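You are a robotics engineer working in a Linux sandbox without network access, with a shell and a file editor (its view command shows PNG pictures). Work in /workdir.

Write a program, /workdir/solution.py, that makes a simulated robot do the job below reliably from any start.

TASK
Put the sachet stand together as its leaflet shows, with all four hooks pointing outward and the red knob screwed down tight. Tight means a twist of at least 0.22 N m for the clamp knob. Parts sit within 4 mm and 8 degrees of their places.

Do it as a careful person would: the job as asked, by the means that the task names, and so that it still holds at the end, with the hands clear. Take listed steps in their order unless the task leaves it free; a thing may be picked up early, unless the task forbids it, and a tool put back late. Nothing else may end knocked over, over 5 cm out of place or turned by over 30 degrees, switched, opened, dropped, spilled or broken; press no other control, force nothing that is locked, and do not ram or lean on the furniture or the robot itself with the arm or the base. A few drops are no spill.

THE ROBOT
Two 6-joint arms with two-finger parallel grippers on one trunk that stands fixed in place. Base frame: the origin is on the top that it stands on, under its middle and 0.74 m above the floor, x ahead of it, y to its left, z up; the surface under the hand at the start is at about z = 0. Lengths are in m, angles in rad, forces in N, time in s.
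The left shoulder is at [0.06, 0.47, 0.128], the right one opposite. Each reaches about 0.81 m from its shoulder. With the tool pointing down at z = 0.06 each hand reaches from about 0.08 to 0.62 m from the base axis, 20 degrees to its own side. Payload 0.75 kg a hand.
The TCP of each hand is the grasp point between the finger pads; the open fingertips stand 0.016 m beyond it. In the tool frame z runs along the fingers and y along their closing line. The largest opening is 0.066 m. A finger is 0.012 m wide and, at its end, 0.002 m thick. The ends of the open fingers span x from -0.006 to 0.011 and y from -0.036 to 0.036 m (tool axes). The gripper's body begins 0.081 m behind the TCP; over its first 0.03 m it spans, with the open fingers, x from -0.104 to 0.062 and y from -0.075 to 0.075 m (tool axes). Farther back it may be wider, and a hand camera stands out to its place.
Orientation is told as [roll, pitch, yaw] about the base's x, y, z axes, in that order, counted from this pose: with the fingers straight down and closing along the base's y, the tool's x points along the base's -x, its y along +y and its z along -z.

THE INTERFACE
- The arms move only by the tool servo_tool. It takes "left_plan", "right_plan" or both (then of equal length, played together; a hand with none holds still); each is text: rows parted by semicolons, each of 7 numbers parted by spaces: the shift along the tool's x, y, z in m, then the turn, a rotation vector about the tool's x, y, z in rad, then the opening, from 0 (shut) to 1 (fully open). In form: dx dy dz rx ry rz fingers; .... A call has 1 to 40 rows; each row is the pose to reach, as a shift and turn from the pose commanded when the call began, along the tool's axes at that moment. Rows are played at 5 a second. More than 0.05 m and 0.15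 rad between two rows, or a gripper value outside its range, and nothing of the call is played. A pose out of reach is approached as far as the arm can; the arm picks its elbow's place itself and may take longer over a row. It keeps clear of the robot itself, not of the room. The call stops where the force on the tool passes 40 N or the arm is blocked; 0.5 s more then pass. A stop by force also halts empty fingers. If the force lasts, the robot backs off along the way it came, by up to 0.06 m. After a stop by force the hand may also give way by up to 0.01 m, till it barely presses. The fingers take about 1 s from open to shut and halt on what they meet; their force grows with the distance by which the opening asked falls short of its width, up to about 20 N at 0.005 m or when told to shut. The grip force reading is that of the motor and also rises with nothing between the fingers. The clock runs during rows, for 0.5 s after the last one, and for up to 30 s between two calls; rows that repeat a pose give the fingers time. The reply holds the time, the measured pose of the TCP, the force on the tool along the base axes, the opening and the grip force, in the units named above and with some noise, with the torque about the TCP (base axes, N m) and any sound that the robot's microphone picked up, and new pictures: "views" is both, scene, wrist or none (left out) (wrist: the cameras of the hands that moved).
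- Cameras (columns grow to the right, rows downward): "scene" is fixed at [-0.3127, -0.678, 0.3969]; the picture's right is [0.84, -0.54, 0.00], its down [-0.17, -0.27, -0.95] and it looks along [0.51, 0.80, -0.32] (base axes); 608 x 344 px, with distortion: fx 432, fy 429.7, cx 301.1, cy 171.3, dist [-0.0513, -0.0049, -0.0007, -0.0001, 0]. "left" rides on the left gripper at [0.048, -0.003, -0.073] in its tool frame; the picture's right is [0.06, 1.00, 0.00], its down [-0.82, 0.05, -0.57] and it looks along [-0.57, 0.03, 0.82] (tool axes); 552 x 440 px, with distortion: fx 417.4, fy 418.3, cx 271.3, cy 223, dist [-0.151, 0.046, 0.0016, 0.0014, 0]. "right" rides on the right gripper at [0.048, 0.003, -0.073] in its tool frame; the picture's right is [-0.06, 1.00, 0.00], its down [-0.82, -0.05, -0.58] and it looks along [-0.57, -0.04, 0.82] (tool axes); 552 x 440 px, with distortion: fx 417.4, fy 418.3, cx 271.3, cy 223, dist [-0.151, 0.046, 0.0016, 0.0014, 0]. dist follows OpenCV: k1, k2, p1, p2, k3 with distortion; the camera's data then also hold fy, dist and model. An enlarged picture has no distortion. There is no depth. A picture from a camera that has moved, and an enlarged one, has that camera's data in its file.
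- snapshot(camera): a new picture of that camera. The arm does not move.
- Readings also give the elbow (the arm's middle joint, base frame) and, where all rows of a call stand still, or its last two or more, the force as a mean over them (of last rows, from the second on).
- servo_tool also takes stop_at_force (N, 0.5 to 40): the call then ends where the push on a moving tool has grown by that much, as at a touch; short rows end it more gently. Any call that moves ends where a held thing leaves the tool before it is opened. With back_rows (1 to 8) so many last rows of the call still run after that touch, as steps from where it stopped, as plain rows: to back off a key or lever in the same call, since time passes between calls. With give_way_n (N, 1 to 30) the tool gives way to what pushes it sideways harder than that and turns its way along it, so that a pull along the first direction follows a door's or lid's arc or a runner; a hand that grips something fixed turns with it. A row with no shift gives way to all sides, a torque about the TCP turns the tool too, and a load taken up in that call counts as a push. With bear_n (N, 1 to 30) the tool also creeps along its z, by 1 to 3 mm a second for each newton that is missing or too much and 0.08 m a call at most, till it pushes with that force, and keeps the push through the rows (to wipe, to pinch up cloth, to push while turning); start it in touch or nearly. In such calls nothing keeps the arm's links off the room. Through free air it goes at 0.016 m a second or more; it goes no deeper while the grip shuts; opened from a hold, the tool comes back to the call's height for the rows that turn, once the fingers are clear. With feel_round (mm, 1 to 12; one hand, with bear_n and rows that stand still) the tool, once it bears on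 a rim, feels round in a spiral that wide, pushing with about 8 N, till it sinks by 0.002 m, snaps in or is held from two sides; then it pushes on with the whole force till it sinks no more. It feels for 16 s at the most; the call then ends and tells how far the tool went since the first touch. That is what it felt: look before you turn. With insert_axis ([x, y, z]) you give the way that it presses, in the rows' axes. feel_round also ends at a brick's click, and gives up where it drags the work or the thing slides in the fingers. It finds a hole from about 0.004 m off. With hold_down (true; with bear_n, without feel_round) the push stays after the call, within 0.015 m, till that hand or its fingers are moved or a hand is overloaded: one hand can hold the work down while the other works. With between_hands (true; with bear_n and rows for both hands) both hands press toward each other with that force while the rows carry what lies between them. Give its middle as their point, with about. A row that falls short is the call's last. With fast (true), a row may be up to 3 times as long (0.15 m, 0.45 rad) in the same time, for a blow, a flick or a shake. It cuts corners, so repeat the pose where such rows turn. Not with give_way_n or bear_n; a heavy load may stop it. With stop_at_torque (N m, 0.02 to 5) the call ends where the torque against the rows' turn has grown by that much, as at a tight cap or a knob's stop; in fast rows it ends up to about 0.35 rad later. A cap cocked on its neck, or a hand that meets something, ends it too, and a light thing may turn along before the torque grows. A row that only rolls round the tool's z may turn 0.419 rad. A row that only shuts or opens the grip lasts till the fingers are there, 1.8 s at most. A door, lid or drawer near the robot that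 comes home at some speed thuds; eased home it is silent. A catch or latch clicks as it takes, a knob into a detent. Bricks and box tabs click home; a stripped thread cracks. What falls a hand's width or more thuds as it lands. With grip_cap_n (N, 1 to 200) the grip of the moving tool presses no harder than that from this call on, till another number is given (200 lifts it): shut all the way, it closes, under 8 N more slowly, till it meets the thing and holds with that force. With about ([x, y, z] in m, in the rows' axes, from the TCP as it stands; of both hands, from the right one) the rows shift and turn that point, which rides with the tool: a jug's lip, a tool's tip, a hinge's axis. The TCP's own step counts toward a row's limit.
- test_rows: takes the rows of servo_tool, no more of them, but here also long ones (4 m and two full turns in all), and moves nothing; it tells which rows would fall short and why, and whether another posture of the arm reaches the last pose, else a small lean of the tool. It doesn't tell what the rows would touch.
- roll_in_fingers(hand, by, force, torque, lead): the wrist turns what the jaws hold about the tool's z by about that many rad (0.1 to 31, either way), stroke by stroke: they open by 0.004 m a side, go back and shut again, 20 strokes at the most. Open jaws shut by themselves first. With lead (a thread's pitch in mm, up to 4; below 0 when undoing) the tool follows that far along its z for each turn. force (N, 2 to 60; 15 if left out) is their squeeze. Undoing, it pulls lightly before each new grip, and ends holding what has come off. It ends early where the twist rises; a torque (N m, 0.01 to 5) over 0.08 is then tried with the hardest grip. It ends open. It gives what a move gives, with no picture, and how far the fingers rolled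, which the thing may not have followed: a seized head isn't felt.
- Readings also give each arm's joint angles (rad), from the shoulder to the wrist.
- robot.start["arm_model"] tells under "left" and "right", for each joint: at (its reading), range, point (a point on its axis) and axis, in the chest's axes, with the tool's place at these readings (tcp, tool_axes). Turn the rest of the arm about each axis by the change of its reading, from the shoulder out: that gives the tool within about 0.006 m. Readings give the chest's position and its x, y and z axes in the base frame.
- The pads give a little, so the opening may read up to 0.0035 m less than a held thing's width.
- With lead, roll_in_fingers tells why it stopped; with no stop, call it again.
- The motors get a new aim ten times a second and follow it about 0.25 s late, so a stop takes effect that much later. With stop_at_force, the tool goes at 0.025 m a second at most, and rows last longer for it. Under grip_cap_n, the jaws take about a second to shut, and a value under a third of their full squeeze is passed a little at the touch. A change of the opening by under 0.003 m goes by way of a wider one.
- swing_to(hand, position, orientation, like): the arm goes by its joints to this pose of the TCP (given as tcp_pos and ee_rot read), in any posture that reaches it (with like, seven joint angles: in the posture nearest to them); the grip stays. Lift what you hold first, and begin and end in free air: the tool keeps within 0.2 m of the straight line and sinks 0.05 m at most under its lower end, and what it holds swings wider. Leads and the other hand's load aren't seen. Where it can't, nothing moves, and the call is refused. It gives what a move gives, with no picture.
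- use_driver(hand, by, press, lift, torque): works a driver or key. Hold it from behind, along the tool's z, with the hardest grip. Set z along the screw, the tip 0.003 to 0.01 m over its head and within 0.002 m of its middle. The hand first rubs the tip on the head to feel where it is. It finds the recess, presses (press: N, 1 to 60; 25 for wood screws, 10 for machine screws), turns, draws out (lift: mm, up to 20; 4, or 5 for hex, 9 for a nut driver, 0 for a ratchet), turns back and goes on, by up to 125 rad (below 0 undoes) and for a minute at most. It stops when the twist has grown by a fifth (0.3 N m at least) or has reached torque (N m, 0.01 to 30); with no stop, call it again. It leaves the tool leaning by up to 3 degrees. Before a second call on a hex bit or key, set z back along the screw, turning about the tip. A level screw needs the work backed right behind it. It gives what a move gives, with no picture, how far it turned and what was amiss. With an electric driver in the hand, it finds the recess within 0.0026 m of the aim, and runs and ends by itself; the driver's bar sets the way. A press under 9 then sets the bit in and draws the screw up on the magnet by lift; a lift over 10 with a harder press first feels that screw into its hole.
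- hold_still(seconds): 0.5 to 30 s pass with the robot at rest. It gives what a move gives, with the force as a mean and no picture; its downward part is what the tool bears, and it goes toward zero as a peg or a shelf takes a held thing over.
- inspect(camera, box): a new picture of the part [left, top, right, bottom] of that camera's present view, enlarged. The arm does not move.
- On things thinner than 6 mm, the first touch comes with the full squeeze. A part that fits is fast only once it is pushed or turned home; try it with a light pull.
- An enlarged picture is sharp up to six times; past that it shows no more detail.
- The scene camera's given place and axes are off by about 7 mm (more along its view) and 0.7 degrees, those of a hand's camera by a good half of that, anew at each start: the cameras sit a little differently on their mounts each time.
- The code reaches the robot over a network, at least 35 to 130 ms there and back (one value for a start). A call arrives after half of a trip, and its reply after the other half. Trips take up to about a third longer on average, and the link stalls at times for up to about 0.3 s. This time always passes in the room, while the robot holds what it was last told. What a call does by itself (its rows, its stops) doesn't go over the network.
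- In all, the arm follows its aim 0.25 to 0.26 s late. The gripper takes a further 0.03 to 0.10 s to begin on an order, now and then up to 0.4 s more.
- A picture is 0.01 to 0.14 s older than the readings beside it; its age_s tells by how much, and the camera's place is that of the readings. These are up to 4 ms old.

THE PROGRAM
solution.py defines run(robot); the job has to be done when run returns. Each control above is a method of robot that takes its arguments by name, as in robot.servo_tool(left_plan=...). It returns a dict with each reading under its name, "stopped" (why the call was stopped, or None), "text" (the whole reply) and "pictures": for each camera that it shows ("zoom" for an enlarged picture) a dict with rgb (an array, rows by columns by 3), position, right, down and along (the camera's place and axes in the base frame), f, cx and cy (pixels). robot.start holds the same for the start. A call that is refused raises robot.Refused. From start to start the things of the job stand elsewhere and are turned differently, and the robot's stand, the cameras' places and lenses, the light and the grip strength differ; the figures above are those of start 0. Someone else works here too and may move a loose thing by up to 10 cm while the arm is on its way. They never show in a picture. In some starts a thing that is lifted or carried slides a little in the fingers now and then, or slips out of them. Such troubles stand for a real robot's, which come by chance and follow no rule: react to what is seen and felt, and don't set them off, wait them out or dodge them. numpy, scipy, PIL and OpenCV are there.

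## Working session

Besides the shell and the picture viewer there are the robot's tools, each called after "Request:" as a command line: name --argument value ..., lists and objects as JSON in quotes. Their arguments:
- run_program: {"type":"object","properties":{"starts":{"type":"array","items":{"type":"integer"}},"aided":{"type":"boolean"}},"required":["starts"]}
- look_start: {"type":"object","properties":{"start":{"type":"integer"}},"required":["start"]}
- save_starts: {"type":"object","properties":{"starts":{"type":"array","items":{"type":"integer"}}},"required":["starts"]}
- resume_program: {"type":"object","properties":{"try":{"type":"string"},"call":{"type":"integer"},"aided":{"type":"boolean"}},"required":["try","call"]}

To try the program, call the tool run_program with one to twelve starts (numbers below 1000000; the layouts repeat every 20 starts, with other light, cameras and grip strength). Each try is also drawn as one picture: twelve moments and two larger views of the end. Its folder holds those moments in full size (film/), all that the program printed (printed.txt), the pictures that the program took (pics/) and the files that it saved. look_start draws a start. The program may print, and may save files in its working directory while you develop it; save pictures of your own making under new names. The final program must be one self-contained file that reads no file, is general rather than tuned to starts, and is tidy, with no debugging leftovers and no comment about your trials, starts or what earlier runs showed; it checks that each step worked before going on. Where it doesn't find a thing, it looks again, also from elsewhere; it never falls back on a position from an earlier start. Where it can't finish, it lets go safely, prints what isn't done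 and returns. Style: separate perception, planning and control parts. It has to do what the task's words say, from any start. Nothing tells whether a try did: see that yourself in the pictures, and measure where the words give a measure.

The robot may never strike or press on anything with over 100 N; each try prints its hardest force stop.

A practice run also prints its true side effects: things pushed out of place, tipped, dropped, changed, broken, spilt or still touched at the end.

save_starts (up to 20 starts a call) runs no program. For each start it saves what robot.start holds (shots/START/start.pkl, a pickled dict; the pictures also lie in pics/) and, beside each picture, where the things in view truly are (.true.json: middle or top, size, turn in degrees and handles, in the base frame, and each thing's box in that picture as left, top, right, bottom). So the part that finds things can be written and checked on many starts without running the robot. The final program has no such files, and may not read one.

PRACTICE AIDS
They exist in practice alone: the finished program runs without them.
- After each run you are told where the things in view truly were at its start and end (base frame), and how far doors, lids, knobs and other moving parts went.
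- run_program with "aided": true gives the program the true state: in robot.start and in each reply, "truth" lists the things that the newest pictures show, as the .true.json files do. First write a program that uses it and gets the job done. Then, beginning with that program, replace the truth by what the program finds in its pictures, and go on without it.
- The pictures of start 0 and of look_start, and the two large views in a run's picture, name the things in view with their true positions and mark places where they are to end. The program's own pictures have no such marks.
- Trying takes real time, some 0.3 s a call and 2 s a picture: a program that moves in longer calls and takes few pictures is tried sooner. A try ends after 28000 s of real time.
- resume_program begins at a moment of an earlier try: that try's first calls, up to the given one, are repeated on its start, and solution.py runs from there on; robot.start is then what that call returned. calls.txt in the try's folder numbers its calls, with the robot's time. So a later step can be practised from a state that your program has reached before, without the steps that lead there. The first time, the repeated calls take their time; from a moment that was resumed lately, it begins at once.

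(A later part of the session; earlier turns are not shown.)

```bash
cd /workdir && cat src/50_planning.py
```

```text
# ======================================================================================
# Planning: grasps and seats
# ======================================================================================


class Grasp:
    """The tool's pose in a part's axes. The pads meet the part at point, depth from their ends; all in mm."""

    def __init__(self, point, approach, closing, width, cost=0.0, fitting=True, depth=4.0, spare=7.0):
        axes = np.c_[np.cross(closing, approach), closing, approach]
        self.frame = pose(axes, np.multiply(point, MM)) @ shift(depth * MM * Z - FINGERTIP)
        self.width, self.opening = width * MM, (width + 2 * spare) * MM
        self.cost, self.fitting = cost, fitting  # only a fitting grasp serves to build the part in

    def grips(self, opening):
        return max(self.width - 5 * MM, EMPTY_OPENING) < opening < self.width + 4 * MM


def leaning(approach, towards, degrees):
    """An approach whose tail is tipped towards a direction."""
    return approach * np.cos(degrees * DEG) - towards * np.sin(degrees * DEG)


def post_grasps():
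    for quarter, lean, height in itertools.product(QUARTERS, (0, 20, -20, 40, -40, 65, -65, 90, -90), (116, 80, 50, 20)):
        side, closing = quarter[:3, 0], quarter[:3, 1]
        if height > 100 or abs(lean) > 50:
            cost = abs(lean - 10) / 100 + abs(height - 116) / 200
            yield Grasp((0, 0, height), leaning(-Z, side, lean), closing, 16, cost, height > 60, 8 - abs(lean) / 25, 9)


def hub_grasps():
    for quarter, lean, sign in itertools.product(QUARTERS, (0, 15, 30, 45, 70), (1, -1)):
        arm, closing = quarter[:3, 0], quarter[:3, 1]
        yield Grasp(30 * arm, leaning(-Z, arm, lean), sign * closing, 24, lean / 100, depth=4 - lean / 20)


def knob_grasps():
    for yaw in (np.arange(8) + 0.5) * 45 * DEG:
        side, closing = turn(Z, yaw)[:3, :2].T
        yield Grasp(37 * Z - FINGERTIP[0] / MM * side, -Z, closing, 34.3, depth=7, spare=9)
        for lean in (25, -25, 50, -50, 90, -90):
            yield Grasp(37 * Z, leaning(-Z, side, lean), closing, 34.3, 0.5, False, 5)
        for lean in (0, 25, -25, 50, -50, 90, -90):
            yield Grasp(12 * Z, leaning(Z, side, lean), closing, 21.6, abs(lean) / 200, False, 6)


def hook_grasps():
    for sign in (1, -1):
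        for lean in (-30, 0, 15, 30, 45):
            yield Grasp((0, 0, 11), leaning(-Z, X, lean), sign * Y, 14, 0.3 * (sign < 0), depth=5, spare=5)
        for roll, lean, x in itertools.product((0, 65, -65, 90, -90, 115, -115, 180), (-25, 0, 20, 40), (24, 62)):
            top, closing = turn(X, roll * DEG)[:3, 2], turn(X, roll * DEG)[:3, 1]
            if x > 50 or lean >= 0:
                slanted = roll % 90 != 0
                cost = 0.3 + ((sign > 0) if x < 50 else 0.4 * (sign < 0)) + 0.5 * slanted + abs(lean) / 100
                yield Grasp((x, 0, 8), leaning(-top, X, lean), sign * closing, 4, cost, x < 50, 3 - abs(lean) / 22, 7 - 2 * slanted)


class Joint:
    """How a kind of part is built in: its poses on its parent, and the way there in its own axes."""

    def __init__(self, grasps, seats, entry, seated, tip=0.0, aside=0.0):
        self.grasps, self.seats = list(grasps), seats
        self.entry = entry  # height over the seat at which the part first meets its parent
        self.seated = seated * MM  # the most that it may seem to stand above its seat
        self.tip = tip * Z  # the point that leads the way
        self.hover = np.array([aside, 0, entry + 0.012])
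        self.start = np.array([aside / 10, 0, entry + 0.0035])


JOINTS = {
    POST: Joint(post_grasps(), [shift(SOCKET_FLOOR * Z) @ quarter for quarter in QUARTERS],
                SOCKET_TOP - SOCKET_FLOOR, 3.5),
    HUB: Joint(hub_grasps(), [shift((POST_SHOULDER + HUB_HALF) * Z) @ quarter for quarter in QUARTERS],
               POST_LENGTH - POST_SHOULDER, 3.5, -HUB_HALF),
    KNOB: Joint(knob_grasps(), [shift((HUB_HALF + THREAD_LENGTH) * Z) @ quarter for quarter in QUARTERS[::2]],
                POST_LENGTH - POST_SHOULDER - 2 * HUB_HALF - THREAD_LENGTH, 2.0),
    HOOK: Joint(hook_grasps(), [quarter @ shift(SLOT_RADIUS, 0, HUB_HALF) for quarter in QUARTERS],
                TAB_LENGTH, 2.5, -TAB_LENGTH, 0.008),
}


# ======================================================================================
# Planning: who takes what, and by which way
# ======================================================================================

STAND_OFF = 0.06  # from where a hand looks at a thing before it takes it
LIFT = 0.035 * Z
TRANSIT_ROOM = 0.018
CLUTTER_HEIGHT = 0.05  # of whatever else may lie on the table
HANDOVER_COST, RELAY_COST = 4.0, 6.0


def apart(a, b, room):
    room += a.margin + b.margin
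    for one, other in ((a, b), (b, a)):
        into = inv(other.frame) @ one.frame
        centre = apply(into, one.shape.centre)
        solids = [solid for solid in other.shape.solids if solid.gap(centre) < one.shape.radius + room]
        if not solids:
            return True
        points = apply(into, one.shape.probes)
        if any(solid.gap(points).min() < room for solid in solids):
            return False
    return True


def touched(bodies, others, room=0.0):
    """Yield those of the others that come nearer than room to one of the bodies."""
    if others:
        (here, sizes), (there, other_sizes) = (
            (np.array([body.centre for body in group]), np.array([body.shape.radius + body.margin for body in group]))
            for group in (bodies, others))
        near = np.linalg.norm(there[:, None] - here, axis=2) < other_sizes[:, None] + sizes + room
        for other, row in zip(others, near):
            if any(close and not apart(body, other, room) for body, close in zip(bodies, row)):
                yield other


def clear(bodies, others, room=0.0):
    return next(touched(bodies, others, room), None) is None


def cheapest(choices):
    """The entry of least cost, which comes first in each; None if all cost infinitely much."""
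    return min((choice for choice in choices if choice[0] < np.inf), key=lambda choice: choice[0], default=None)


def by_cost(costs):
    return sorted(costs.items(), key=lambda item: item[1])


def random_frames(count, low, high, rotation_vectors):
    frames = np.tile(IDENTITY, (count, 1, 1))
    frames[:, :3, :3], frames[:, :3, 3] = rotations(rotation_vectors), RANDOM.uniform(low, high, (count, 3))
    return frames


class Planner:
    """A way is a hand with a grasp."""

    def __init__(self, world):
        self.world = world
        self.doubts = {}  # what is added to the cost of ways that have failed
        self.daring = 0.0  # by how much the usual room around the hands is cut where nothing else works

    def doubt(self, hand, grasp):
        self.doubts[hand, grasp] = 2 * self.doubts.get((hand, grasp), 0) + 1.5

    def dead_end(self, reason):
        """The trouble to report where there is no way; the next attempt keeps less room, while there is any to give."""
        self.daring += MM
        return Setback(reason) if self.daring < 4.5 * MM else Impasse(reason)

    def obstacles(self, *without):
        return [TABLE, TRUNK_ZONE, *self.world.things(*without)]

    @staticmethod
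    def approaches(hand, tools, lift):
        """Postures at each of some poses, halfway back, at the stand-off and lifted, and the cost of each four."""
        nearby = np.stack([tools, tools @ shift(-STAND_OFF / 2 * Z), tools @ shift(-STAND_OFF * Z), shift(lift) @ tools], 1)
        postures, costs = hand.postures(nearby, np.array([4, 14, 16, 10]) * DEG)
        smooth = np.abs(postures - postures[:, :1]).max((1, 2)) < 1.0
        return postures, np.where(smooth, costs @ (0.6, 0.1, 0.1, 0.2), np.inf)

    def hindrance(self, hand, postures, grasp, things, maybe=(), slack=0.0):
        """Cost of the things near an approach, and which of the things that may be there are in its way."""
        blockers, slack = set(), slack + self.daring
        for k, q in enumerate(postures):
            bodies = hand.bodies(q, FULL_OPENING if k == 2 else grasp.opening)
            fingers = bodies[:2] + (hand.bodies(q, grasp.width)[:2] if k in (0, 3) else [])
            for group, room in ((fingers, -1.5 * MM - slack), (bodies[2:], -slack)):
                if not clear(group, things, room):
                    return np.inf, blockers
                blockers.update(touched(group, [thing for thing in maybe if thing not in blockers], room))
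        opened, shut = (hand.bodies(postures[0], opening) for opening in (grasp.opening, grasp.width))
        upright = [thing for thing in things if thing not in (TABLE, self.world.board)]
        return 0.6 * (not clear(opened[:2] + shut[:2], upright, MM)) + 0.4 * (not clear(shut[2:], things, 6 * MM)), blockers

    def ways(self, grasps, frame, lift, things, maybe=()):
        """The ways of holding a part at a pose, each with its cost and its blockers."""
        found = {}
        for hand in self.world.hands:
            tools = frame @ np.array([grasp.frame for grasp in grasps])
            for grasp, postures, cost in zip(grasps, *self.approaches(hand, tools, lift)):
                if cost < np.inf:
                    more, blockers = self.hindrance(hand, postures, grasp, things, maybe)
                    if more < np.inf:
                        found[hand, grasp] = cost + more + grasp.cost + self.doubts.get((hand, grasp), 0), blockers
        return found

    def starts(self, part, things, maybe=()):
        return self.ways(JOINTS[part.kind].grasps, part.frame, LIFT, things, maybe)

    def finishes(self, kind, goal, things, maybe=()):
        joint = JOINTS[kind]
        return self.ways([grasp for grasp in joint.grasps if grasp.fitting], goal, goal[:3, :3] @ joint.hover, things, maybe)

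    def final_costs(self, part, goals):
        """For each way that can take a part to one of the goals, what that costs."""
        costs = {}
        for goal in goals:
            for way, (cost, _) in self.finishes(part.kind, goal, self.obstacles(part)).items():
                costs[way] = min(cost, costs.get(way, np.inf))
        return costs

    @functools.lru_cache(maxsize=None)
    def compatible(self, giving, taking):
        """Whether a hand can come to one grasp while the other hand is at another, and whether that one can leave."""
        gripper = self.world.hands[0].gripper
        return all(clear(gripper(moving.frame @ shift(-back * Z), moving.opening), gripper(still.frame, still.width), 1 * MM)
                   for moving, still in ((taking, giving), (giving, taking)) for back in (0, STAND_OFF / 2, STAND_OFF))

    @functools.lru_cache(maxsize=None)
    def stations(self, hand):
        """Random poses between the arms that a hand can take, with the postures and the costs of their approaches."""
        count = 12000
        tools = random_frames(count, (0.14, -0.22, 0.15), (0.4, 0.22, 0.38), Rotation.random(count, RANDOM).as_rotvec())
        postures, costs = self.approaches(hand, tools, 0 * Z)
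        return [column[np.isfinite(costs)] for column in (tools, postures, costs + 4 * tools[:, 2, 3])]

    def station(self, giver, kind, grip, grasp, things):
        """A pose in which a giver can offer its load to a grasp of the other hand, or None."""
        taker, (tools, giving, costs) = self.world.other(giver), self.stations(giver)
        taking, more = self.approaches(taker, tools @ grip @ grasp.frame, 0 * Z)
        for k in np.argsort(costs + more)[:min(40, np.isfinite(more).sum())]:
            near, far = ([giver.bodies(giving[k, i], 0.02), taker.bodies(taking[k, i], FULL_OPENING)] for i in (0, 2))
            if (clear(near[0][2:], near[1][2:], 0.012) and clear(near[0], far[1]) and clear(near[1][2:], far[0])
                    and clear([Body(kind.shape, tools[k] @ grip), *sum(near + far, [])], things, 0.025)):
                return tools[k]
        return None

    @functools.lru_cache(maxsize=None)
    def can_pass(self, kind, giver, giving, taking):
        world = self.world
        things = [TABLE, TRUNK_ZONE, world.leaflet, *world.stand()]
        things += [Body(HOOK.shape, world.hub.frame @ seat) for seat in JOINTS[HOOK].seats if kind is HOOK]
        return self.compatible(giving, taking) and self.station(giver, kind, inv(giving.frame), taking, things) is not None

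    def onward(self, kind, way, finishes, limit=np.inf):
        """Cost of getting a part that is held in a way to its seat: straight, through the other hand or by the table."""
        best = min(finishes.get(way, np.inf), RELAY_COST + min(finishes.values(), default=np.inf))
        for (hand, grasp), cost in by_cost(finishes):
            if cost + HANDOVER_COST >= min(best, limit):
                break
            if hand is not way[0] and self.can_pass(kind, *way, grasp):
                return cost + HANDOVER_COST
        return best

    def best_start(self, kind, starts, finishes):
        """The least cost of the whole trip, and the way in which it begins."""
        best = min(((cost + finishes[way], way) for way, cost in starts.items() if way in finishes),
                   key=lambda choice: choice[0], default=(np.inf, None))
        for way, cost in by_cost(starts)[:25]:
            total = cost + self.onward(kind, way, finishes, best[0] - cost)
            if total < best[0]:
                best = total, way
        return best

    def next_pick(self, parts, goals):
        """The part to take next, the way and the index of its goal, so that the parts after it stay within reach."""
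        things = self.obstacles(*parts)
        seated = [Body(parts[0].shape, goal) for goal in goals]
        maybe = [*parts, *seated] if len(parts) > 1 else []
        ways = {part: self.starts(part, things, [other for other in maybe if other is not part]) for part in parts}
        for body in seated:
            ways[body] = self.finishes(parts[0].kind, body.frame, things, [other for other in maybe if other is not body])

        @functools.lru_cache(maxsize=None)
        def rest(loose, free):
            if not loose:
                return 0.0,
            present, choices = loose | set(seated) - free, []
            for part, body in itertools.product(sorted(loose, key=parts.index), sorted(free, key=seated.index)):
                starts, finishes = ({way: cost for way, (cost, blockers) in ways[end].items()
                                     if not blockers & present - {part}} for end in (part, body))
                cost, way = self.best_start(part.kind, starts, finishes)
                if way:
                    later = rest(loose - {part}, free - {body}) or [50 * len(loose)]
                    choices.append((1.05 * cost + later[0], part, way, seated.index(body)))
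            return cheapest(choices)

        choice = rest(frozenset(parts), frozenset(seated))
        if not choice:
            raise self.dead_end(f"no hand can take the {parts[0].kind.name} to its place")
        log("plan", round(choice[0], 1), choice[1].kind.name, choice[2][0].side, gname(choice[2][1]), "goal", choice[3])  #D
        return choice[1:]

    def placing(self, hand, goals):
        """Index of the goal that suits a hand's present hold best, or None if it suits none."""
        hover, things = JOINTS[hand.load.kind].hover, self.obstacles(hand.load)
        choices = []
        for k, goal in enumerate(goals if hand.grasp.fitting else []):
            (postures,), (cost,) = self.approaches(hand, (goal @ inv(hand.grip))[None], goal[:3, :3] @ hover)
            if cost < np.inf:
                choices.append((cost + self.hindrance(hand, postures, hand.grasp, things, slack=2.5 * MM)[0], k))
        best = cheapest(choices)

    def screwing(self):
        """The way that suits best for turning the knob where it is."""
        knob = self.world.knob
        best = cheapest((cost, way) for way, (cost, _) in self.finishes(KNOB, knob.frame, self.obstacles(knob)).items())
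        if not best:
            raise self.dead_end("no hand can reach the knob")
        return best[1]

    def meeting(self, giver, finishes):
        """The taker's grasp and the giver's pose for passing a part from hand to hand, or None."""
        for (hand, grasp), _ in by_cost(finishes):
            if hand is not giver and self.compatible(giver.grasp, grasp):
                tool = self.station(giver, giver.load.kind, giver.grip, grasp, self.obstacles(giver.load))
                if tool is not None:
                    return grasp, tool
        return None

    def resting_place(self, hand, finishes, drop):
        """Where a load is to rest, when let go from drop above, so that it is safe and can best be taken further."""
        part, world, count = hand.load, self.world, 3000
        things, fallback = self.obstacles(part), RELAY_COST + min(finishes.values(), default=0)
        stances = RANDOM.integers(len(part.kind.stances), size=count)
        frames = random_frames(count, (0.08, -0.3, 0), (0.45, 0.3, 0), RANDOM.uniform(-np.pi, np.pi, (count, 1)) * Z)
        frames[:, 2, 3] = world.level(frames[:, :3, 3])
        frames = frames @ np.array(part.kind.stances)[stances]
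        putting, costs = self.approaches(hand, shift(drop * Z) @ frames @ inv(hand.grip), LIFT)
        costs += part.kind.wobbles[stances]
        frames, putting, costs = (column[np.isfinite(costs)] for column in (frames, putting, costs))
        choices = [(cost + 50, k, None, None) for k, cost in enumerate(costs)]
        for way in itertools.product(world.hands, JOINTS[part.kind].grasps) if finishes else ():
            taking, more = self.approaches(way[0], frames @ way[1].frame, LIFT)
            more += costs + finishes.get(way, fallback) + way[1].cost + self.doubts.get(way, 0)
            choices += [(more[k], k, way, taking[k]) for k in np.flatnonzero(np.isfinite(more))]

        @functools.lru_cache(maxsize=None)
        def fits(k):
            body = Body(part.shape, frames[k])
            around = np.concatenate([apply(body.frame, part.shape.points) + 0.012 * side for side in (X, -X, Y, -Y)])
            levels = np.r_[world.level(around), world.level(body.centre)]
            return (np.ptp(levels) == 0 and clear([body], world.things(part, world.board), 0.02)
                    and clear([body.moved(shift(0.005 * Z))], [world.board])
                    and self.hindrance(hand, putting[k], hand.grasp, things, slack=1.5 * MM)[0] < 0.5)

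        for _, k, way, taking in sorted(choices, key=lambda choice: choice[0]):
            if fits(k) and (not way or self.hindrance(way[0], taking, way[1], things)[0] < 0.5
                            and self.onward(part.kind, way, finishes) < fallback):
                return frames[k]
        return None

    def route(self, hand, goal):
        """Postures that take an arm, with its load, to a goal posture without touching anything."""
        obstacles = self.obstacles(hand.load) + self.world.other(hand).bodies()
        for care in (1.0, 0.5, 0.2):
            corners = Passage(hand, goal, obstacles, care).find()
            if corners:
                return corners[1:]
        raise Setback(f"the {hand.side} arm finds no free way")


class Passage:
    """Search for a way between two postures; care scales the room that is kept, which shrinks towards both ends."""

    def __init__(self, hand, goal, obstacles, care):
        self.hand, self.obstacles, self.care = hand, obstacles, care
        self.start, self.goal = hand.q, goal
        self.ends = [hand.tool_at(hand.q), hand.tool_at(goal)]

    def free(self, q):
        hand, tool = self.hand, self.hand.tool_at(q)
        way = min(distance(tool, end) + 0.1 * np.linalg.norm(tool[:3, :3] - end[:3, :3]) for end in self.ends)
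        load = [Body(hand.load.shape, tool @ hand.grip)] if hand.load else []
        room = min(TRANSIT_ROOM * self.care, 0.25 * way * self.care - 4 * MM / np.sqrt(self.care))
        clutter = TABLE.moved(shift(np.clip(0.3 * (way - 0.1), 0, CLUTTER_HEIGHT) * Z))
        return way < 5 * MM or clear(hand.bodies(q) + load, [clutter, WALL, *self.obstacles], room)

    @staticmethod
    def length(a, b):
        return np.abs(b - a) @ (0.6, 0.6, 0.5, 0.25, 0.25, 0.12)

    def passable(self, *corners):
        return all(self.free(a + (b - a) * share) for a, b in zip(corners, corners[1:])
                   for share in RANDOM.permutation(np.linspace(0, 1, int(self.length(a, b) / 0.015) + 2)))

    @staticmethod
    def raised(q, angle):
        return np.clip(q - np.array([0, angle, 0, 0, 0, 0]), LOWEST, HIGHEST)

    def neighbour(self, q):
        if RANDOM.random() < 0.5:
            return self.raised(q + RANDOM.normal(0, 0.2, 6), RANDOM.uniform(0, 0.5))
        tool = shift(RANDOM.normal(0.01 * Z, 0.025)) @ self.hand.tool_at(q) @ shift(-RANDOM.uniform(0, STAND_OFF) * Z)
        return np.clip(self.hand.joints(tool), LOWEST, HIGHEST)

    def shortened(self, corners):
        for k in range(len(corners) - 1, 1, -1):
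            if self.passable(corners[0], corners[k]):
                return corners[:1] + self.shortened(corners[k:])
        return corners[:1] + self.shortened(corners[1:]) if corners else []

    def find(self):
        """Corners of a way: straight, over the top, or where paths that grow from both ends meet; else None."""
        start, goal = self.start, self.goal
        tops = [(self.raised(start, angle), self.raised(goal, angle)) for angle in (0.15, 0.3, 0.55)]
        for vias in [(), *(vias for top in tops for vias in (top[:1], top[1:], top))]:
            if self.passable(start, *vias, goal):
                return [start, *vias, goal]
        paths = [[start]], [[goal]]
        for k in range(300):
            own, other = paths[k % 2], paths[1 - k % 2]
            path = own[RANDOM.integers(len(own))]
            q = self.neighbour(path[-1])
            if self.passable(q, path[-1]):
                own.append([*path, q])
                nearest = min(other, key=lambda rest: self.length(rest[-1], q))
                if self.passable(q, nearest[-1]):
                    return self.shortened((own[-1] + nearest[::-1])[::-1 if k % 2 else 1])
        return None
```

```bash
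cd /workdir && cat src/45_eyes.py
```

```text
# ======================================================================================
# Perception: finding the things
# ======================================================================================

KIT_AREA, STRAY_AREA = ((-0.09, 0.52), (-0.42, 0.43)), ((-0.21, 0.64), (-0.66, 0.67))  # ranges of x and y
FLAT = spread((30, 30, 0.2), (0.1, 0.1, 10))
RESTING, LEANING = spread((20, 20, 2.5), (6, 6, 20)), spread(10, 20)


def grid(xs, ys, step):
    return [np.array([x, y, 0]) for x in np.arange(*xs, step) for y in np.arange(*ys, step)]


def area_of(part):
    """Where a part may be: with the kit at first, farther off once it has been moved."""
    return STRAY_AREA if part.first_seen else KIT_AREA


def within(area, point):
    return all(low < number < high for number, (low, high) in zip(point, area))


def slide(view, body, reach, blockers=(), step=5.0, coarse=2):
    """Shift a body on its level, by up to reach in m, to where a view shows it best; returns the score."""
    outline = view.outline(body, blockers, step)
    if len(outline.points) < 8:
        return 0.0
    middle = apply(body.frame, outline.points.mean(0))
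    pixels, score = best_shift([outline], reach * view.scale(middle), coarse)
    body.frame = shift(view.on_level(view.pixels(middle) + pixels, middle[2])[0] - middle) @ body.frame
    return score * np.sqrt(len(outline.points))


def aim_camera(view, bodies, reach, rolls=(0,), coarse=2):
    """Turn a camera, by up to reach in pixels, to where its picture shows the bodies best."""
    start, tries = view.camera.frame, []
    for roll in rolls:
        view.camera.frame = start @ turn(Z, roll * DEG)
        pixels, score = best_shift([view.outline(body, bodies, 3 + coarse) for body in bodies], reach, coarse)
        tries.append((score, view.camera.frame @ aligning(np.r_[pixels / view.focal, 1], Z)))
    view.camera.frame = max(tries, key=lambda found: found[0])[1]


def best_fit(part, frames, views, blockers, sigma=RESTING):
    """Fit a part from each of some poses, leave it at the one that the views bear out best and return its outlines."""
    tries = []
    for frame in frames:
        part.frame = frame
        showing = [view for view in views if view.shows(apply(frame, part.shape.probes[::7]), border=0).any()]
        outlines = fit([(view, part) for view in showing], [Tie(part, sigma)], blockers, (6, 4, 3, 2), 4)
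        tries.append((evidence(outlines), support(outlines), part.frame))
    _, share, part.frame = max(tries, key=lambda found: found[0])
    return share


def likeliest(part, frames, view, reach, blockers, count=4, step=5.0):
    """The poses, out of many and after sliding them, that agree best with a view."""
    tries = []
    for part.frame in frames:
        tries.append((slide(view, part, reach, blockers, step, 3), part.frame))
    return [frame for _, frame in sorted(tries, key=lambda found: -found[0])[:count]]


def patches(view, paint):
    """Middles and areas, in pixels, of the patches of a paint."""
    mask = ((view.tint[..., paint - 1] > 0.6) & view.searched()).astype(np.uint8)
    _, _, stats, middles = cv2.connectedComponentsWithStats(cv2.morphologyEx(mask, cv2.MORPH_OPEN, np.ones((3, 3))))
    return zip(middles[1:], stats[1:, cv2.CC_STAT_AREA])


def leads(world, part, views):
    """Where to search for a part, best first: a view, places in it and how far around each."""
    kind, found = part.kind, []
    known = [Body(body.shape, body.frame, 2 * MM) for body in world.things(world.board, world.foot, part)]
    for view in views:
        if kind.paint == PLAIN:
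            places = np.array(grid(*area_of(part), 0.06)) + 0.02 * Z
            places = places[view.shows(places, [world.leaflet, TRUNK_BASE], 0)]
            merit = len(places) * view.scale(world.foot.centre) ** 2
            gaps = cv2.distanceTransform(np.uint8(~view.searched()), cv2.DIST_L2, 3)
            places = [place for place, (u, v) in zip(places, view.pixels(places).astype(int))
                      if gaps[v, u] < 0.025 * view.scale(place)]
            found += [(merit, view, places, 0.036)] if places else []
        else:
            for middle, area in patches(view, kind.paint):
                place = view.on_level(middle, 0.04 if kind is KNOB else 0.02)[0]
                if (within(area_of(part), place) and 80 < area / (view.scale(place) * MM) ** 2 < 2500
                        and view.shows(view.on_level(middle, 0.012), known, 0)[0]):
                    found.append((area, view, [place], 0.03))
    return [lead[1:] for lead in sorted(found, key=lambda lead: -lead[0])]


def guesses(world, part, views, blockers):
    """For each lead, the few resting poses that suit its view best."""
    kind = part.kind
    yaws = [turn(Z, yaw) for yaw in np.arange(0, kind.period, 6.5 * MM / kind.shape.radius)]
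    for view, places, reach in leads(world, part, views):
        frames = [shift(*place[:2], world.level(place)) @ yaw @ stance
                  for place in places for yaw in yaws for stance in kind.stances]
        frames = likeliest(part, frames, view, reach, blockers, 12)
        yield frames[:3] + likeliest(part, [world.rested(kind, frame) for frame in frames], view, 0.015, blockers)


def shaken(part, views, blockers):
    """The pose of a part that may lean on something: the best of many fits, each from around the best one so far."""
    views = sorted(views, key=lambda view: -view.outline(part, blockers).heeded.sum())[:4]
    study, best, pivot = Study(blockers), None, shift(part.shape.centre)
    for number, size in enumerate(np.linspace(1, 0.2, 90)):
        part.frame = best.frames[part] if best else part.frame
        tie = Tie(part, size * LEANING, frame=part.frame @ part.kind.twins[number % len(part.kind.twins)], pivot=pivot)
        attempt = study.attempt(views, [part], [tie], number and 2 * number + 1)
        best = attempt if not best or attempt.evidence > best.evidence else best
    return best.frames[part]


def search(world, part, new_views, views, least=CONVINCING):
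    """Find a loose part where it is thought to be or anywhere in the new views; returns how well all views bear that out.

    The part's pose is None where no find has a share above least.
    """
    kind, blockers, best = part.kind, world.things(part), (least, None)
    for frames in itertools.chain([] if part.frame is None else [[part.frame]], guesses(world, part, new_views, blockers)):
        share = best_fit(part, frames, views, blockers)
        if share > 0.35:
            twins = [part.frame @ twin for twin in kind.twins]
            share = best_fit(part, twins + [world.rested(kind, frame) for frame in twins], views, blockers)
        log("search", kind.name, round(share, 2), tw(part.frame))  #D
        if part.first_seen and len(views) > 1 and share > 0.25:
            resting, leaning_share = part.frame, best_fit(part, [shaken(part, views, blockers)], views, blockers)
            log("  shaken", round(leaning_share, 2), tw(part.frame))  #D
            share, part.frame = (leaning_share, part.frame) if leaning_share > share + 0.03 else (share, resting)
        known = any(distance(part.frame, body.frame) < 0.01 for body in blockers)
        if share > best[0] and within(area_of(part), part.centre) and not known:
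            best = share, part.frame
        part.frame = None
        if best[0] > SURE:
            break
    part.frame = best[1]
    return best[0]


def find_furniture(world, view):
    """First, rough places of the foot, the board and the leaflet."""
    rough = spread((30, 30, 8), (0.7, 0.7, 5))
    for part in (world.foot, world.board, world.leaflet):
        height = 0.0 if part is world.leaflet else BOARD_HEIGHT
        places = np.array(grid((0.1, 0.46), (-0.2, 0.21), 0.05))
        if part is world.leaflet:
            places = np.array(grid((0.25, 0.36), (-0.1, 0.11), 0.05)) + world.board.frame[:3, 3] * (1, 1, 0)
        frames = [shift(place + height * Z) for place in places]
        blockers = world.things()
        share = best_fit(part, likeliest(part, frames, view, 0.04, blockers, step=7), [view], blockers, rough)
        part.frame = shift(*part.frame[:2, 3], height) @ turn(Z, heading(part.frame[:, 0]))
        log(part.kind.name, round(share, 2), tw(part.frame))  #D
    world.post.frame = world.board.frame @ POST_HOLDER


class Calibration:
    """Pictures of the board, from which the joints' offsets and the cameras' true places are worked out."""

    def __init__(self, world, scene_camera):
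        self.world = world
        self.views, self.finger_sights = [], []
        self.ties = [Tie(scene_camera, spread(8, 0.7))]
        for hand in world.hands:
            self.ties += [OffsetTie(hand), Tie(hand.mount, spread(4, 0.35))]

    def add_fingers(self, hand, picture):
        """A camera's mount shows in where it sees its own fingertips."""
        view, tips = View(picture, hand.mount), Body(fingertip_outline(hand.opening), np.eye(4))
        tie, tries = Tie(hand.mount, spread(4, 0.35)), []
        for depth in np.arange(-14, 15, 4) * MM:
            hand.mount.frame = tie.frame @ shift(depth * Z)
            pixels, score = best_shift([view.outline(tips, step=3)], 40)
            tries.append((score, hand.mount.frame @ shift(*-pixels / view.scale(FINGERTIP), 0)))
        hand.mount.frame = max(tries, key=lambda found: found[0])[1]
        outlines = fit([(view, tips)], [tie], step=3)
        log("fingers", hand.side, round(support(outlines), 2), tw(inv(tie.frame) @ hand.mount.frame))  #D
        self.finger_sights.append((view, tips))

    def add(self, view, hand=None):
        """Lay a view on the landmarks and work all out anew; a view that does not show them is left out."""
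        world = self.world
        loose = [world.board, world.foot, world.post, world.leaflet]
        landmarks = [TRUNK_BASE, *loose]
        ties = self.ties + ([ArmTie(view.camera, hand, spread(0.4, 0.06))] if hand else [])
        before = [(subject, copy.copy(vars(subject))) for subject in [tie.subject for tie in ties] + loose]
        if hand:
            aim_camera(view, landmarks, 70, (-3, 0, 3), 4)
        sights = [(seen, body) for seen in [view, *self.views] for body in landmarks] + self.finger_sights
        standing = [Tie(part, FLAT) for part in loose] + [Tie(world.post, spread(0.7, 3), world.board, POST_HOLDER)]
        outlines = fit(sights, ties + standing, world.things(), (12, 7, 4, 2, 2), 7)
        log("view", hand and hand.side, [round(support([o]), 2) for o in outlines[:5]], round(support(outlines[:4]), 2))  #D
        if hand and support(outlines[:len(landmarks)]) < 0.45:
            for subject, state in before:
                vars(subject).update(state)
            return False
        self.views.append(view)
        self.ties = ties
        return True



# ======================================================================================
# Perception: keeping track
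# ======================================================================================

RESTING_CAMERA, WORKING_CAMERA = spread(1.5, 0.2), spread(3, 0.7)
IN_HAND, SLID = spread((2.5, 0.7, 2.5), (3, 5, 2)), spread((7, 1, 7), (15, 25, 8))
ON_TABLE, IN_OTHER_HAND = spread((4, 4, 1.5), (3, 3, 6)), spread(4, 2.5)
PLAY = {FOOT: spread((1.5, 1.5, 0.3), (0.1, 0.1, 2)), POST: spread((0.3, 0.3, 0.6), (1, 1, 2)), HUB: spread(0.4, (1, 1, 3)),
        KNOB: spread((0.5, 0.5, 0.6), (1, 1, 15)), HOOK: spread(0.4, (2, 2, 3))}


class Eyes:
    """Takes pictures and brings the world up to date with them."""

    def __init__(self, robot, world):
        self.robot, self.world = robot, world
        self.lenses = robot.start["pictures"]
        self.scene_camera = Body(None, camera_frame(self.lenses["scene"]))
        self.first_views = []

    def steady(self):
        reply = self.robot.hold_still(seconds=0.5)
        for hand in self.world.hands:
            hand.read(reply)

    def view(self, hand=None, around=None, radius=0.075):
        """A new view from a hand, else from the scene camera; enlarged around a point, or None if that is out of sight."""
        name = hand.side if hand else "scene"
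        camera = Body(None, hand.tool @ hand.mount.frame if hand else self.scene_camera.frame)
        screens = [body for other in self.world.hands if other is not hand for body in other.bodies()]
        riders = [body for body in hand.bodies() if body.shape not in (HOUSING, CAMERA_CASE)] if hand else []
        if around is None:
            return View(self.robot.snapshot(camera=name)["pictures"][name], camera, screens, riders)
        wide = View(self.lenses[name], camera, screens, riders)
        if not wide.shows(around + 0.4 * radius * np.r_[np.eye(3), -np.eye(3)], [TRUNK_BASE, TRUNK], 8).any():
            return None
        half = min(radius * wide.scale(around) / wide.size[1], 0.49) * wide.size
        middle = np.clip(wide.pixels(around)[0], half, wide.size - half)
        window = np.r_[middle - half, middle + half].astype(int).tolist()
        picture = self.robot.inspect(camera=name, box=window)["pictures"]["zoom"]
        nominal = hand.nominal_tool(hand.q) @ hand.nominal_mount if hand else camera_frame(self.lenses[name])
        camera.frame = camera.frame @ pose(nominal[:3, :3].T @ camera_frame(picture)[:3, :3])
        return View(picture, camera, screens, riders)

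    def wide_views(self):
        self.steady()
        return [self.view(hand) for hand in (None, *self.world.hands)]

    def news(self, view, part):
        """Narrow a view down to where a part that has moved may be: what has changed, less the other parts."""
        world = self.world
        earlier = min(self.first_views, key=lambda other: distance(other.camera.frame, view.camera.frame))
        if part.first_seen and distance(earlier.camera.frame, view.camera.frame) < 0.02:
            others = [other for other in (world.post, world.hub, world.knob, *world.hooks) if other.frame is not None]
            view.heeded = (view.changes(earlier) | view.covered([part.first_seen], 7)) & ~view.covered(others, 0)
        return view

    def close_views(self, point, radius, hands):
        return [view for view in (self.view(hand, point, radius) for hand in hands) if view]

    def studied(self, hand, point, radius, enlarge):
        """Views of a point from the side and, last, from a hand; with ties that let their cameras be a little off."""
        self.steady()
        sides = self.close_views(point, radius, (None, self.world.other(hand)))
        own = enlarge and self.view(hand, point, radius) or self.view(hand)
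        return {**{view: Tie(view.camera, RESTING_CAMERA) for view in sides}, own: Tie(own.camera, WORKING_CAMERA)}

    def lay_on_stand(self, cameras, without=None):
        """A study in which the cameras are measured against the stand, whose parts have some play."""
        foot, *others = stand = [part for part in self.world.stand() if part is not without]
        upright = shift(*foot.frame[:2, 3], BOARD_HEIGHT) @ turn(Z, heading(foot.frame[:, 0]))
        play = [Tie(foot, PLAY[FOOT], frame=upright), *(Tie(part, PLAY[part.kind], part.parent, part.seat) for part in others)]
        study = Study(self.world.things(), [*cameras.values(), *play])
        for view, tie in cameras.items():
            study.add([view], stand, [tie] if study.outlines else [tie, *play], 8)
        if not study.outlines:
            shot(list(cameras), stand, self.world.things(), "lost")  #D
            self.find_stand()
            raise Setback("the stand is not where it was")
        return study

    def find_stand(self):
        stand, foot, before = self.world.stand(), self.world.foot, self.world.foot.frame
        views, blockers = self.wide_views(), self.world.things(*stand)
        frames = [shift(step) @ before for step in grid((-0.1, 0.11), (-0.1, 0.11), 0.05)]
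        frames = [frame @ turn(Z, yaw * DEG) for frame in likeliest(foot, frames, views[0], 0.04, blockers, 2, 7)
                  for yaw in range(-30, 31, 10)]
        if best_fit(foot, frames, views, blockers, FLAT) < CONVINCING:
            foot.frame = before
        log("stand moved", tw(inv(before) @ foot.frame))  #D
        for part in stand[1:]:
            part.frame = foot.frame @ inv(before) @ part.frame

    def conclude(self, study, hand, cameras, label=""):
        """Finish a study and correct the hand's pose by what it shows of the hand's camera."""
        study.polish()
        tie = list(cameras.values())[-1]
        hand.correct(tie.subject.frame @ inv(tie.frame) @ hand.fix)
        shot(list(cameras), list({outline.body for outline in study.outlines}), study.blockers, label)  #D
        log("   fix", hand.side, tw(inv(hand.tool_at(hand.q)) @ hand.fix @ hand.tool), [tw(inv(tie.frame) @ tie.subject.frame) for tie in cameras.values()][:-1])  #D

    def follow_part(self, part, hand, sigma):
        """Correct the pose of a part that a hand is about to take, and that should be about where it was."""
        self.steady()
        before, view = part.frame, self.view(hand)
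        study = Study(self.world.things())
        seen = study.add([view], [part], [Tie(part, sigma)], 12)
        log("follow", part.kind.name, tw(inv(before) @ part.frame))  #D
        shot([view], [part], self.world.things(), "follow")  #D
        if not seen:
            search(self.world, part, [view], [view], SURE)
        if not seen or distance(before, part.frame) > 0.015:
            raise Setback(f"the {part.kind.name} is not where it was")

    def follow_load(self, hand, tip=None):
        """Measure how a hand holds its load, which may have slid; with its tip near the stand, also against that."""
        part = hand.load
        cameras = self.studied(hand, part.centre if tip is None else apply(part.frame, tip), 0.075, False)
        if not hand.grasp.grips(hand.opening):
            raise Setback(f"the {part.kind.name} has left the hand")
        study = Study(self.world.things(), cameras.values()) if tip is None else self.lay_on_stand(cameras)
        camera, held = list(cameras)[-1].camera, inv(hand.mount.frame) @ hand.grip
        pads = inv(hand.grip) @ shift(FINGERTIP - 4 * MM * Z)
        part.frame = camera.frame @ held
        firm, slid = ([Tie(part, sigma, camera, held, pads)] for sigma in (IN_HAND, SLID))
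        if not study.add(list(cameras), [part], firm, 10, slid):
            shot(list(cameras), [part], study.blockers, "unseen")  #D
            raise Setback(f"the {part.kind.name} is not seen in the hand")
        study.polish()
        log("load", part.kind.name, tw(inv(pads) @ inv(held) @ inv(camera.frame) @ part.frame @ pads))  #D
        hand.grip = hand.mount.frame @ inv(camera.frame) @ part.frame
        self.conclude(study, hand, cameras, "load")

    def follow_seated(self, hand, part, parent, leeway):
        """How far a part that may be up to leeway high or low is from its seat; None if it is not seen there."""
        cameras = self.studied(hand, apply(parent.frame @ part.seat, part.shape.centre), max(0.075, 1.4 * part.shape.radius), True)
        study = self.lay_on_stand(cameras, part)
        part.frame = parent.frame @ part.seat
        tie = Tie(part, PLAY[part.kind] + spread((0.5, 0.5, leeway / 2 / MM), 1), parent, part.seat)
        if not study.add(list(cameras), [part], [tie], 16):
            shot(list(cameras), [part], study.blockers, "unseen")  #D
            part.frame = part.parent = None
            return None
        self.conclude(study, hand, cameras, "seat")
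        log("seat", part.kind.name, tw(inv(parent.frame @ part.seat) @ part.frame))  #D
        return twist_of(inv(parent.frame @ part.seat) @ part.frame)
```

```bash
cd /workdir && cat dev/wrap.py tmp/exp_drop.py dev/sum.py; ls runs | tail -30; ls runs/020_start13 | head -50
```

```text
# ---- development wrapper (not part of the final program)
import pickle as _pickle, time as _time, traceback as _tb
np.set_printoptions(precision=3, suppress=True, linewidth=200, legacy="1.25")
_T = [0.0, 0, 0]
_LOG = open("log.txt", "w")
def log(*a): print("[%3d %5.1f]" % (_T[1], _T[0]), *a, flush=True, file=_LOG)
def gname(g): return '[%d,%d,%d|%.1f,%.1f,%.1f|x%+.1f]'%(*(apply(g.frame,FINGERTIP)*1e3).round(),*g.frame[:3,2],g.frame[0,0])
def tw(T): t = twist_of(T); return np.r_[t[:3] * 1e3, t[3:] / DEG].round(1)
def shot(views, bodies, blockers, label):
    ims = []
    for view in views:
        im = view.rgb.copy()
        for b in bodies:
            if b.frame is None: continue
            o = view.outline(b, blockers, 5).match(2)
            if not len(o.pixels): continue
            for p, t, e in zip(o.pixels, o.trust, np.abs(o.misfit()[0])):
                c = (0, 255, 0) if t > .5 and e < 1.2 else (0, 200, 255) if t > .3 and e < 2 else (255, 0, 255)
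                cv2.circle(im, tuple((p * 8).astype(int)), 7, c, -1, cv2.LINE_AA, 3)
        im = cv2.resize(im, None, fx=440 / max(im.shape[0], 440), fy=440 / max(im.shape[0], 440), interpolation=cv2.INTER_AREA)[:, :608]
        ims.append(np.pad(im, ((0, 440 - im.shape[0]), (0, 0 if len(views) < 5 else 608 - im.shape[1]), (0, 0))))
    if len(ims) > 4:
        ims += [ims[0] * 0] * (-len(ims) % 4); im = np.vstack([np.hstack(ims[k:k + 4]) for k in range(0, len(ims), 4)])
    else: im = np.hstack(ims)
    _T[2] += 1
    cv2.imwrite("s%03d_%02d_%s.jpg" % (_T[1], _T[2], label), im[..., ::-1], [1, 92])
class _Recorder:
    def __init__(s, robot, start):
        s._r = robot; s.start = start; s.Refused = robot.Refused; s.calls = [("start", {}, s.slim(start))]; s.last = start
    def slim(s, rep):
        rep = dict(rep)
        if rep.get("pictures"):
            rep["pictures"] = {k: {**p, "rgb": cv2.imencode(".png", p["rgb"], [16, 1])[1].tobytes()} for k, p in rep["pictures"].items()}
        return rep
    def __getattr__(s, name):
        def call(**kw):
            _T[1] += 1
            try: rep = getattr(s._r, name)(**kw)
            except s.Refused as e:
                s.calls.append((name, kw, str(e))); raise
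            s.calls.append((name, kw, s.slim(rep))); _T[0] = rep.get("time_s", _T[0]); s.last = rep
            return rep
        return call
_SKIP = ("shape", "kind")
def _pack(job, v):
    w = job.world
    for k, p in enumerate(w.parts):
        if v is p: return ("part#", k)
    for k, h in enumerate(w.hands):
        if v is h: return ("hand#", k)
    if isinstance(v, Grasp): return ("grasp#", vars(v))
    if isinstance(v, Offsets): return ("offsets#", v.angles)
    if isinstance(v, Body): return ("body#", v.frame)
    return v
def _unpack(job, v):
    if isinstance(v, tuple) and isinstance(v[0], str) and v[0].endswith("#"):
        if v[0] == "part#": return job.world.parts[v[1]]
        if v[0] == "hand#": return job.world.hands[v[1]]
        if v[0] == "body#": return Body(None, v[1])
        if v[0] == "offsets#": o = Offsets(); o.angles = v[1]; return o
        g = Grasp.__new__(Grasp); vars(g).update(v[1]); return g
    return v
def _objects(job): return [job, job.eyes, *job.world.parts, *job.world.hands, *job.arms.values()]
def checkpoint(job, name=""):
    state = [{k: _pack(job, v) for k, v in vars(o).items() if k not in ("shape", "kind", "robot", "world", "eyes", "planner", "arms", "hands", "lenses", "first_views", "first_seen")} for o in _objects(job)]
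    _pickle.dump((state, _T[1]), open("ck%03d.pkl" % _T[1], "wb")); log("CHECKPOINT", name)
def restore(job):
    if not globals().get("RESUME"): return False
    state, _T[1] = _pickle.load(open("/workdir/runs/%s/ck%03d.pkl" % RESUME, "rb"))
    for o, d in zip(_objects(job), state): vars(o).update({k: _unpack(job, v) for k, v in d.items()})
    return True
_run = run
def run(robot):
    start = robot.start
    if globals().get("RESUME"):
        start = _pickle.load(open("/workdir/runs/%s/calls.pkl" % RESUME[0], "rb"))[0][2]
        start["pictures"] = {k: {**p, "rgb": cv2.imdecode(np.frombuffer(p["rgb"], np.uint8), 1)} for k, p in start["pictures"].items()}
    rec = _Recorder(robot, start); t = _time.process_time()
    try: _run(rec)
    except Exception:
        log(_tb.format_exc()); print(_tb.format_exc()[-300:])
    finally:
        log("cpu %.0f s, pictures %d" % (_time.process_time() - t, sum(len(c[2].get("pictures") or ()) for c in rec.calls if isinstance(c[2], dict))))
        _pickle.dump(rec.calls, open("calls.pkl", "wb"))

_dropped = collections.Counter(); _move = Handling.move
def _dropping_move(self, hand, tool):
    if hand.load and _dropped[hand.load.kind] < 1 + (hand.load.kind is HOOK):
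        _dropped[hand.load.kind] += 1
        arm = self.arms[hand]; arm.leave(); hand.correct(IDENTITY)
        line = np.vstack([np.linspace(a, b, 10) for a, b in itertools.pairwise([hand.q, *self.planner.route(hand, hand.joints(tool))])])
        k = int(len(line) * np.random.default_rng(int(abs(hand.q[0]) * 1e6)).uniform(0.25, 0.8))
        arm.travel(list(line[1:k + 1]), 0.6)
        log("DROP", hand.load.kind.name, tw(hand.load.frame))
        arm.set_fingers(hand.grasp.opening + 0.01); arm.set_fingers(0)
        raise Setback("dropped on purpose")
    _move(self, hand, tool)
Handling.move = _dropping_move
#!/usr/bin/env python3
"""sum.py RUN: short digest of each start's log"""
import sys,glob,re
for d in sorted(glob.glob('/workdir/runs/'+sys.argv[1]+'*'),key=lambda d:int(d.split('start')[-1])):
    out=[]; L=open(d+'/log.txt').read().split('\n')
    for k,l in enumerate(L):
        m=re.match(r'\[\s*(\d+)\s+[\d.]+\] (.*)',l)
        if not m: continue
        n,t=m.groups()
        if t.startswith('plan'): w=t.split(); out.append('|%s:%s%s'%(n,w[2],w[3][0].upper()))
        elif t.startswith('pass on'): out.append('>table' if t.endswith('None') else '>hand')
        elif t.startswith('SETBACK'): out.append('!!%s(%s)'%(n,t[8:60]))
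        elif t.startswith('cpu') or t.startswith('Trace'): out.append(t[:40])
        elif t.startswith('knob gap'): gap=t.split()[-1]; out.append(gap)
        elif t.startswith('twists'):
            v=t.strip(']').split()[-2:]
            if len(t.split())>3: out.append('tw(%s)'%' '.join(v))
    print(d.split('/')[-1],' '.join(out)[:2200],open(d+'/printed.txt').read().strip()[-200:])
010_start7
010_start8
010_start9
011_start4
012_start4
013_start4
014_start4
015_start4
016_start1
016_start2
016_start3
016_start4
017_start1
017_start2
017_start5
017_start8
018_start0
018_start15
018_start19
018_start6
018_start7
018_start9
019_start10
019_start11
019_start3
019_start4
020_start12
020_start13
020_start14
020_start16
calls.pkl
calls.txt
ck041.pkl
ck059.pkl
ck062.pkl
ck077.pkl
ck094.pkl
ck1077.pkl
ck1098.pkl
ck111.pkl
ck1129.pkl
ck1135.pkl
ck128.pkl
ck145.pkl
ck163.pkl
ck198.pkl
ck217.pkl
ck263.pkl
ck280.pkl
ck283.pkl
ck301.pkl
ck319.pkl
ck348.pkl
ck354.pkl
ck372.pkl
ck373.pkl
ck392.pkl
ck408.pkl
ck417.pkl
ck432.pkl
ck442.pkl
ck459.pkl
ck468.pkl
ck485.pkl
ck494.pkl
ck509.pkl
ck518.pkl
ck533.pkl
ck542.pkl
ck558.pkl
ck567.pkl
ck585.pkl
ck611.pkl
ck712.pkl
ck806.pkl
ck823.pkl
ck844.pkl
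ck847.pkl
ck865.pkl
ck886.pkl
```

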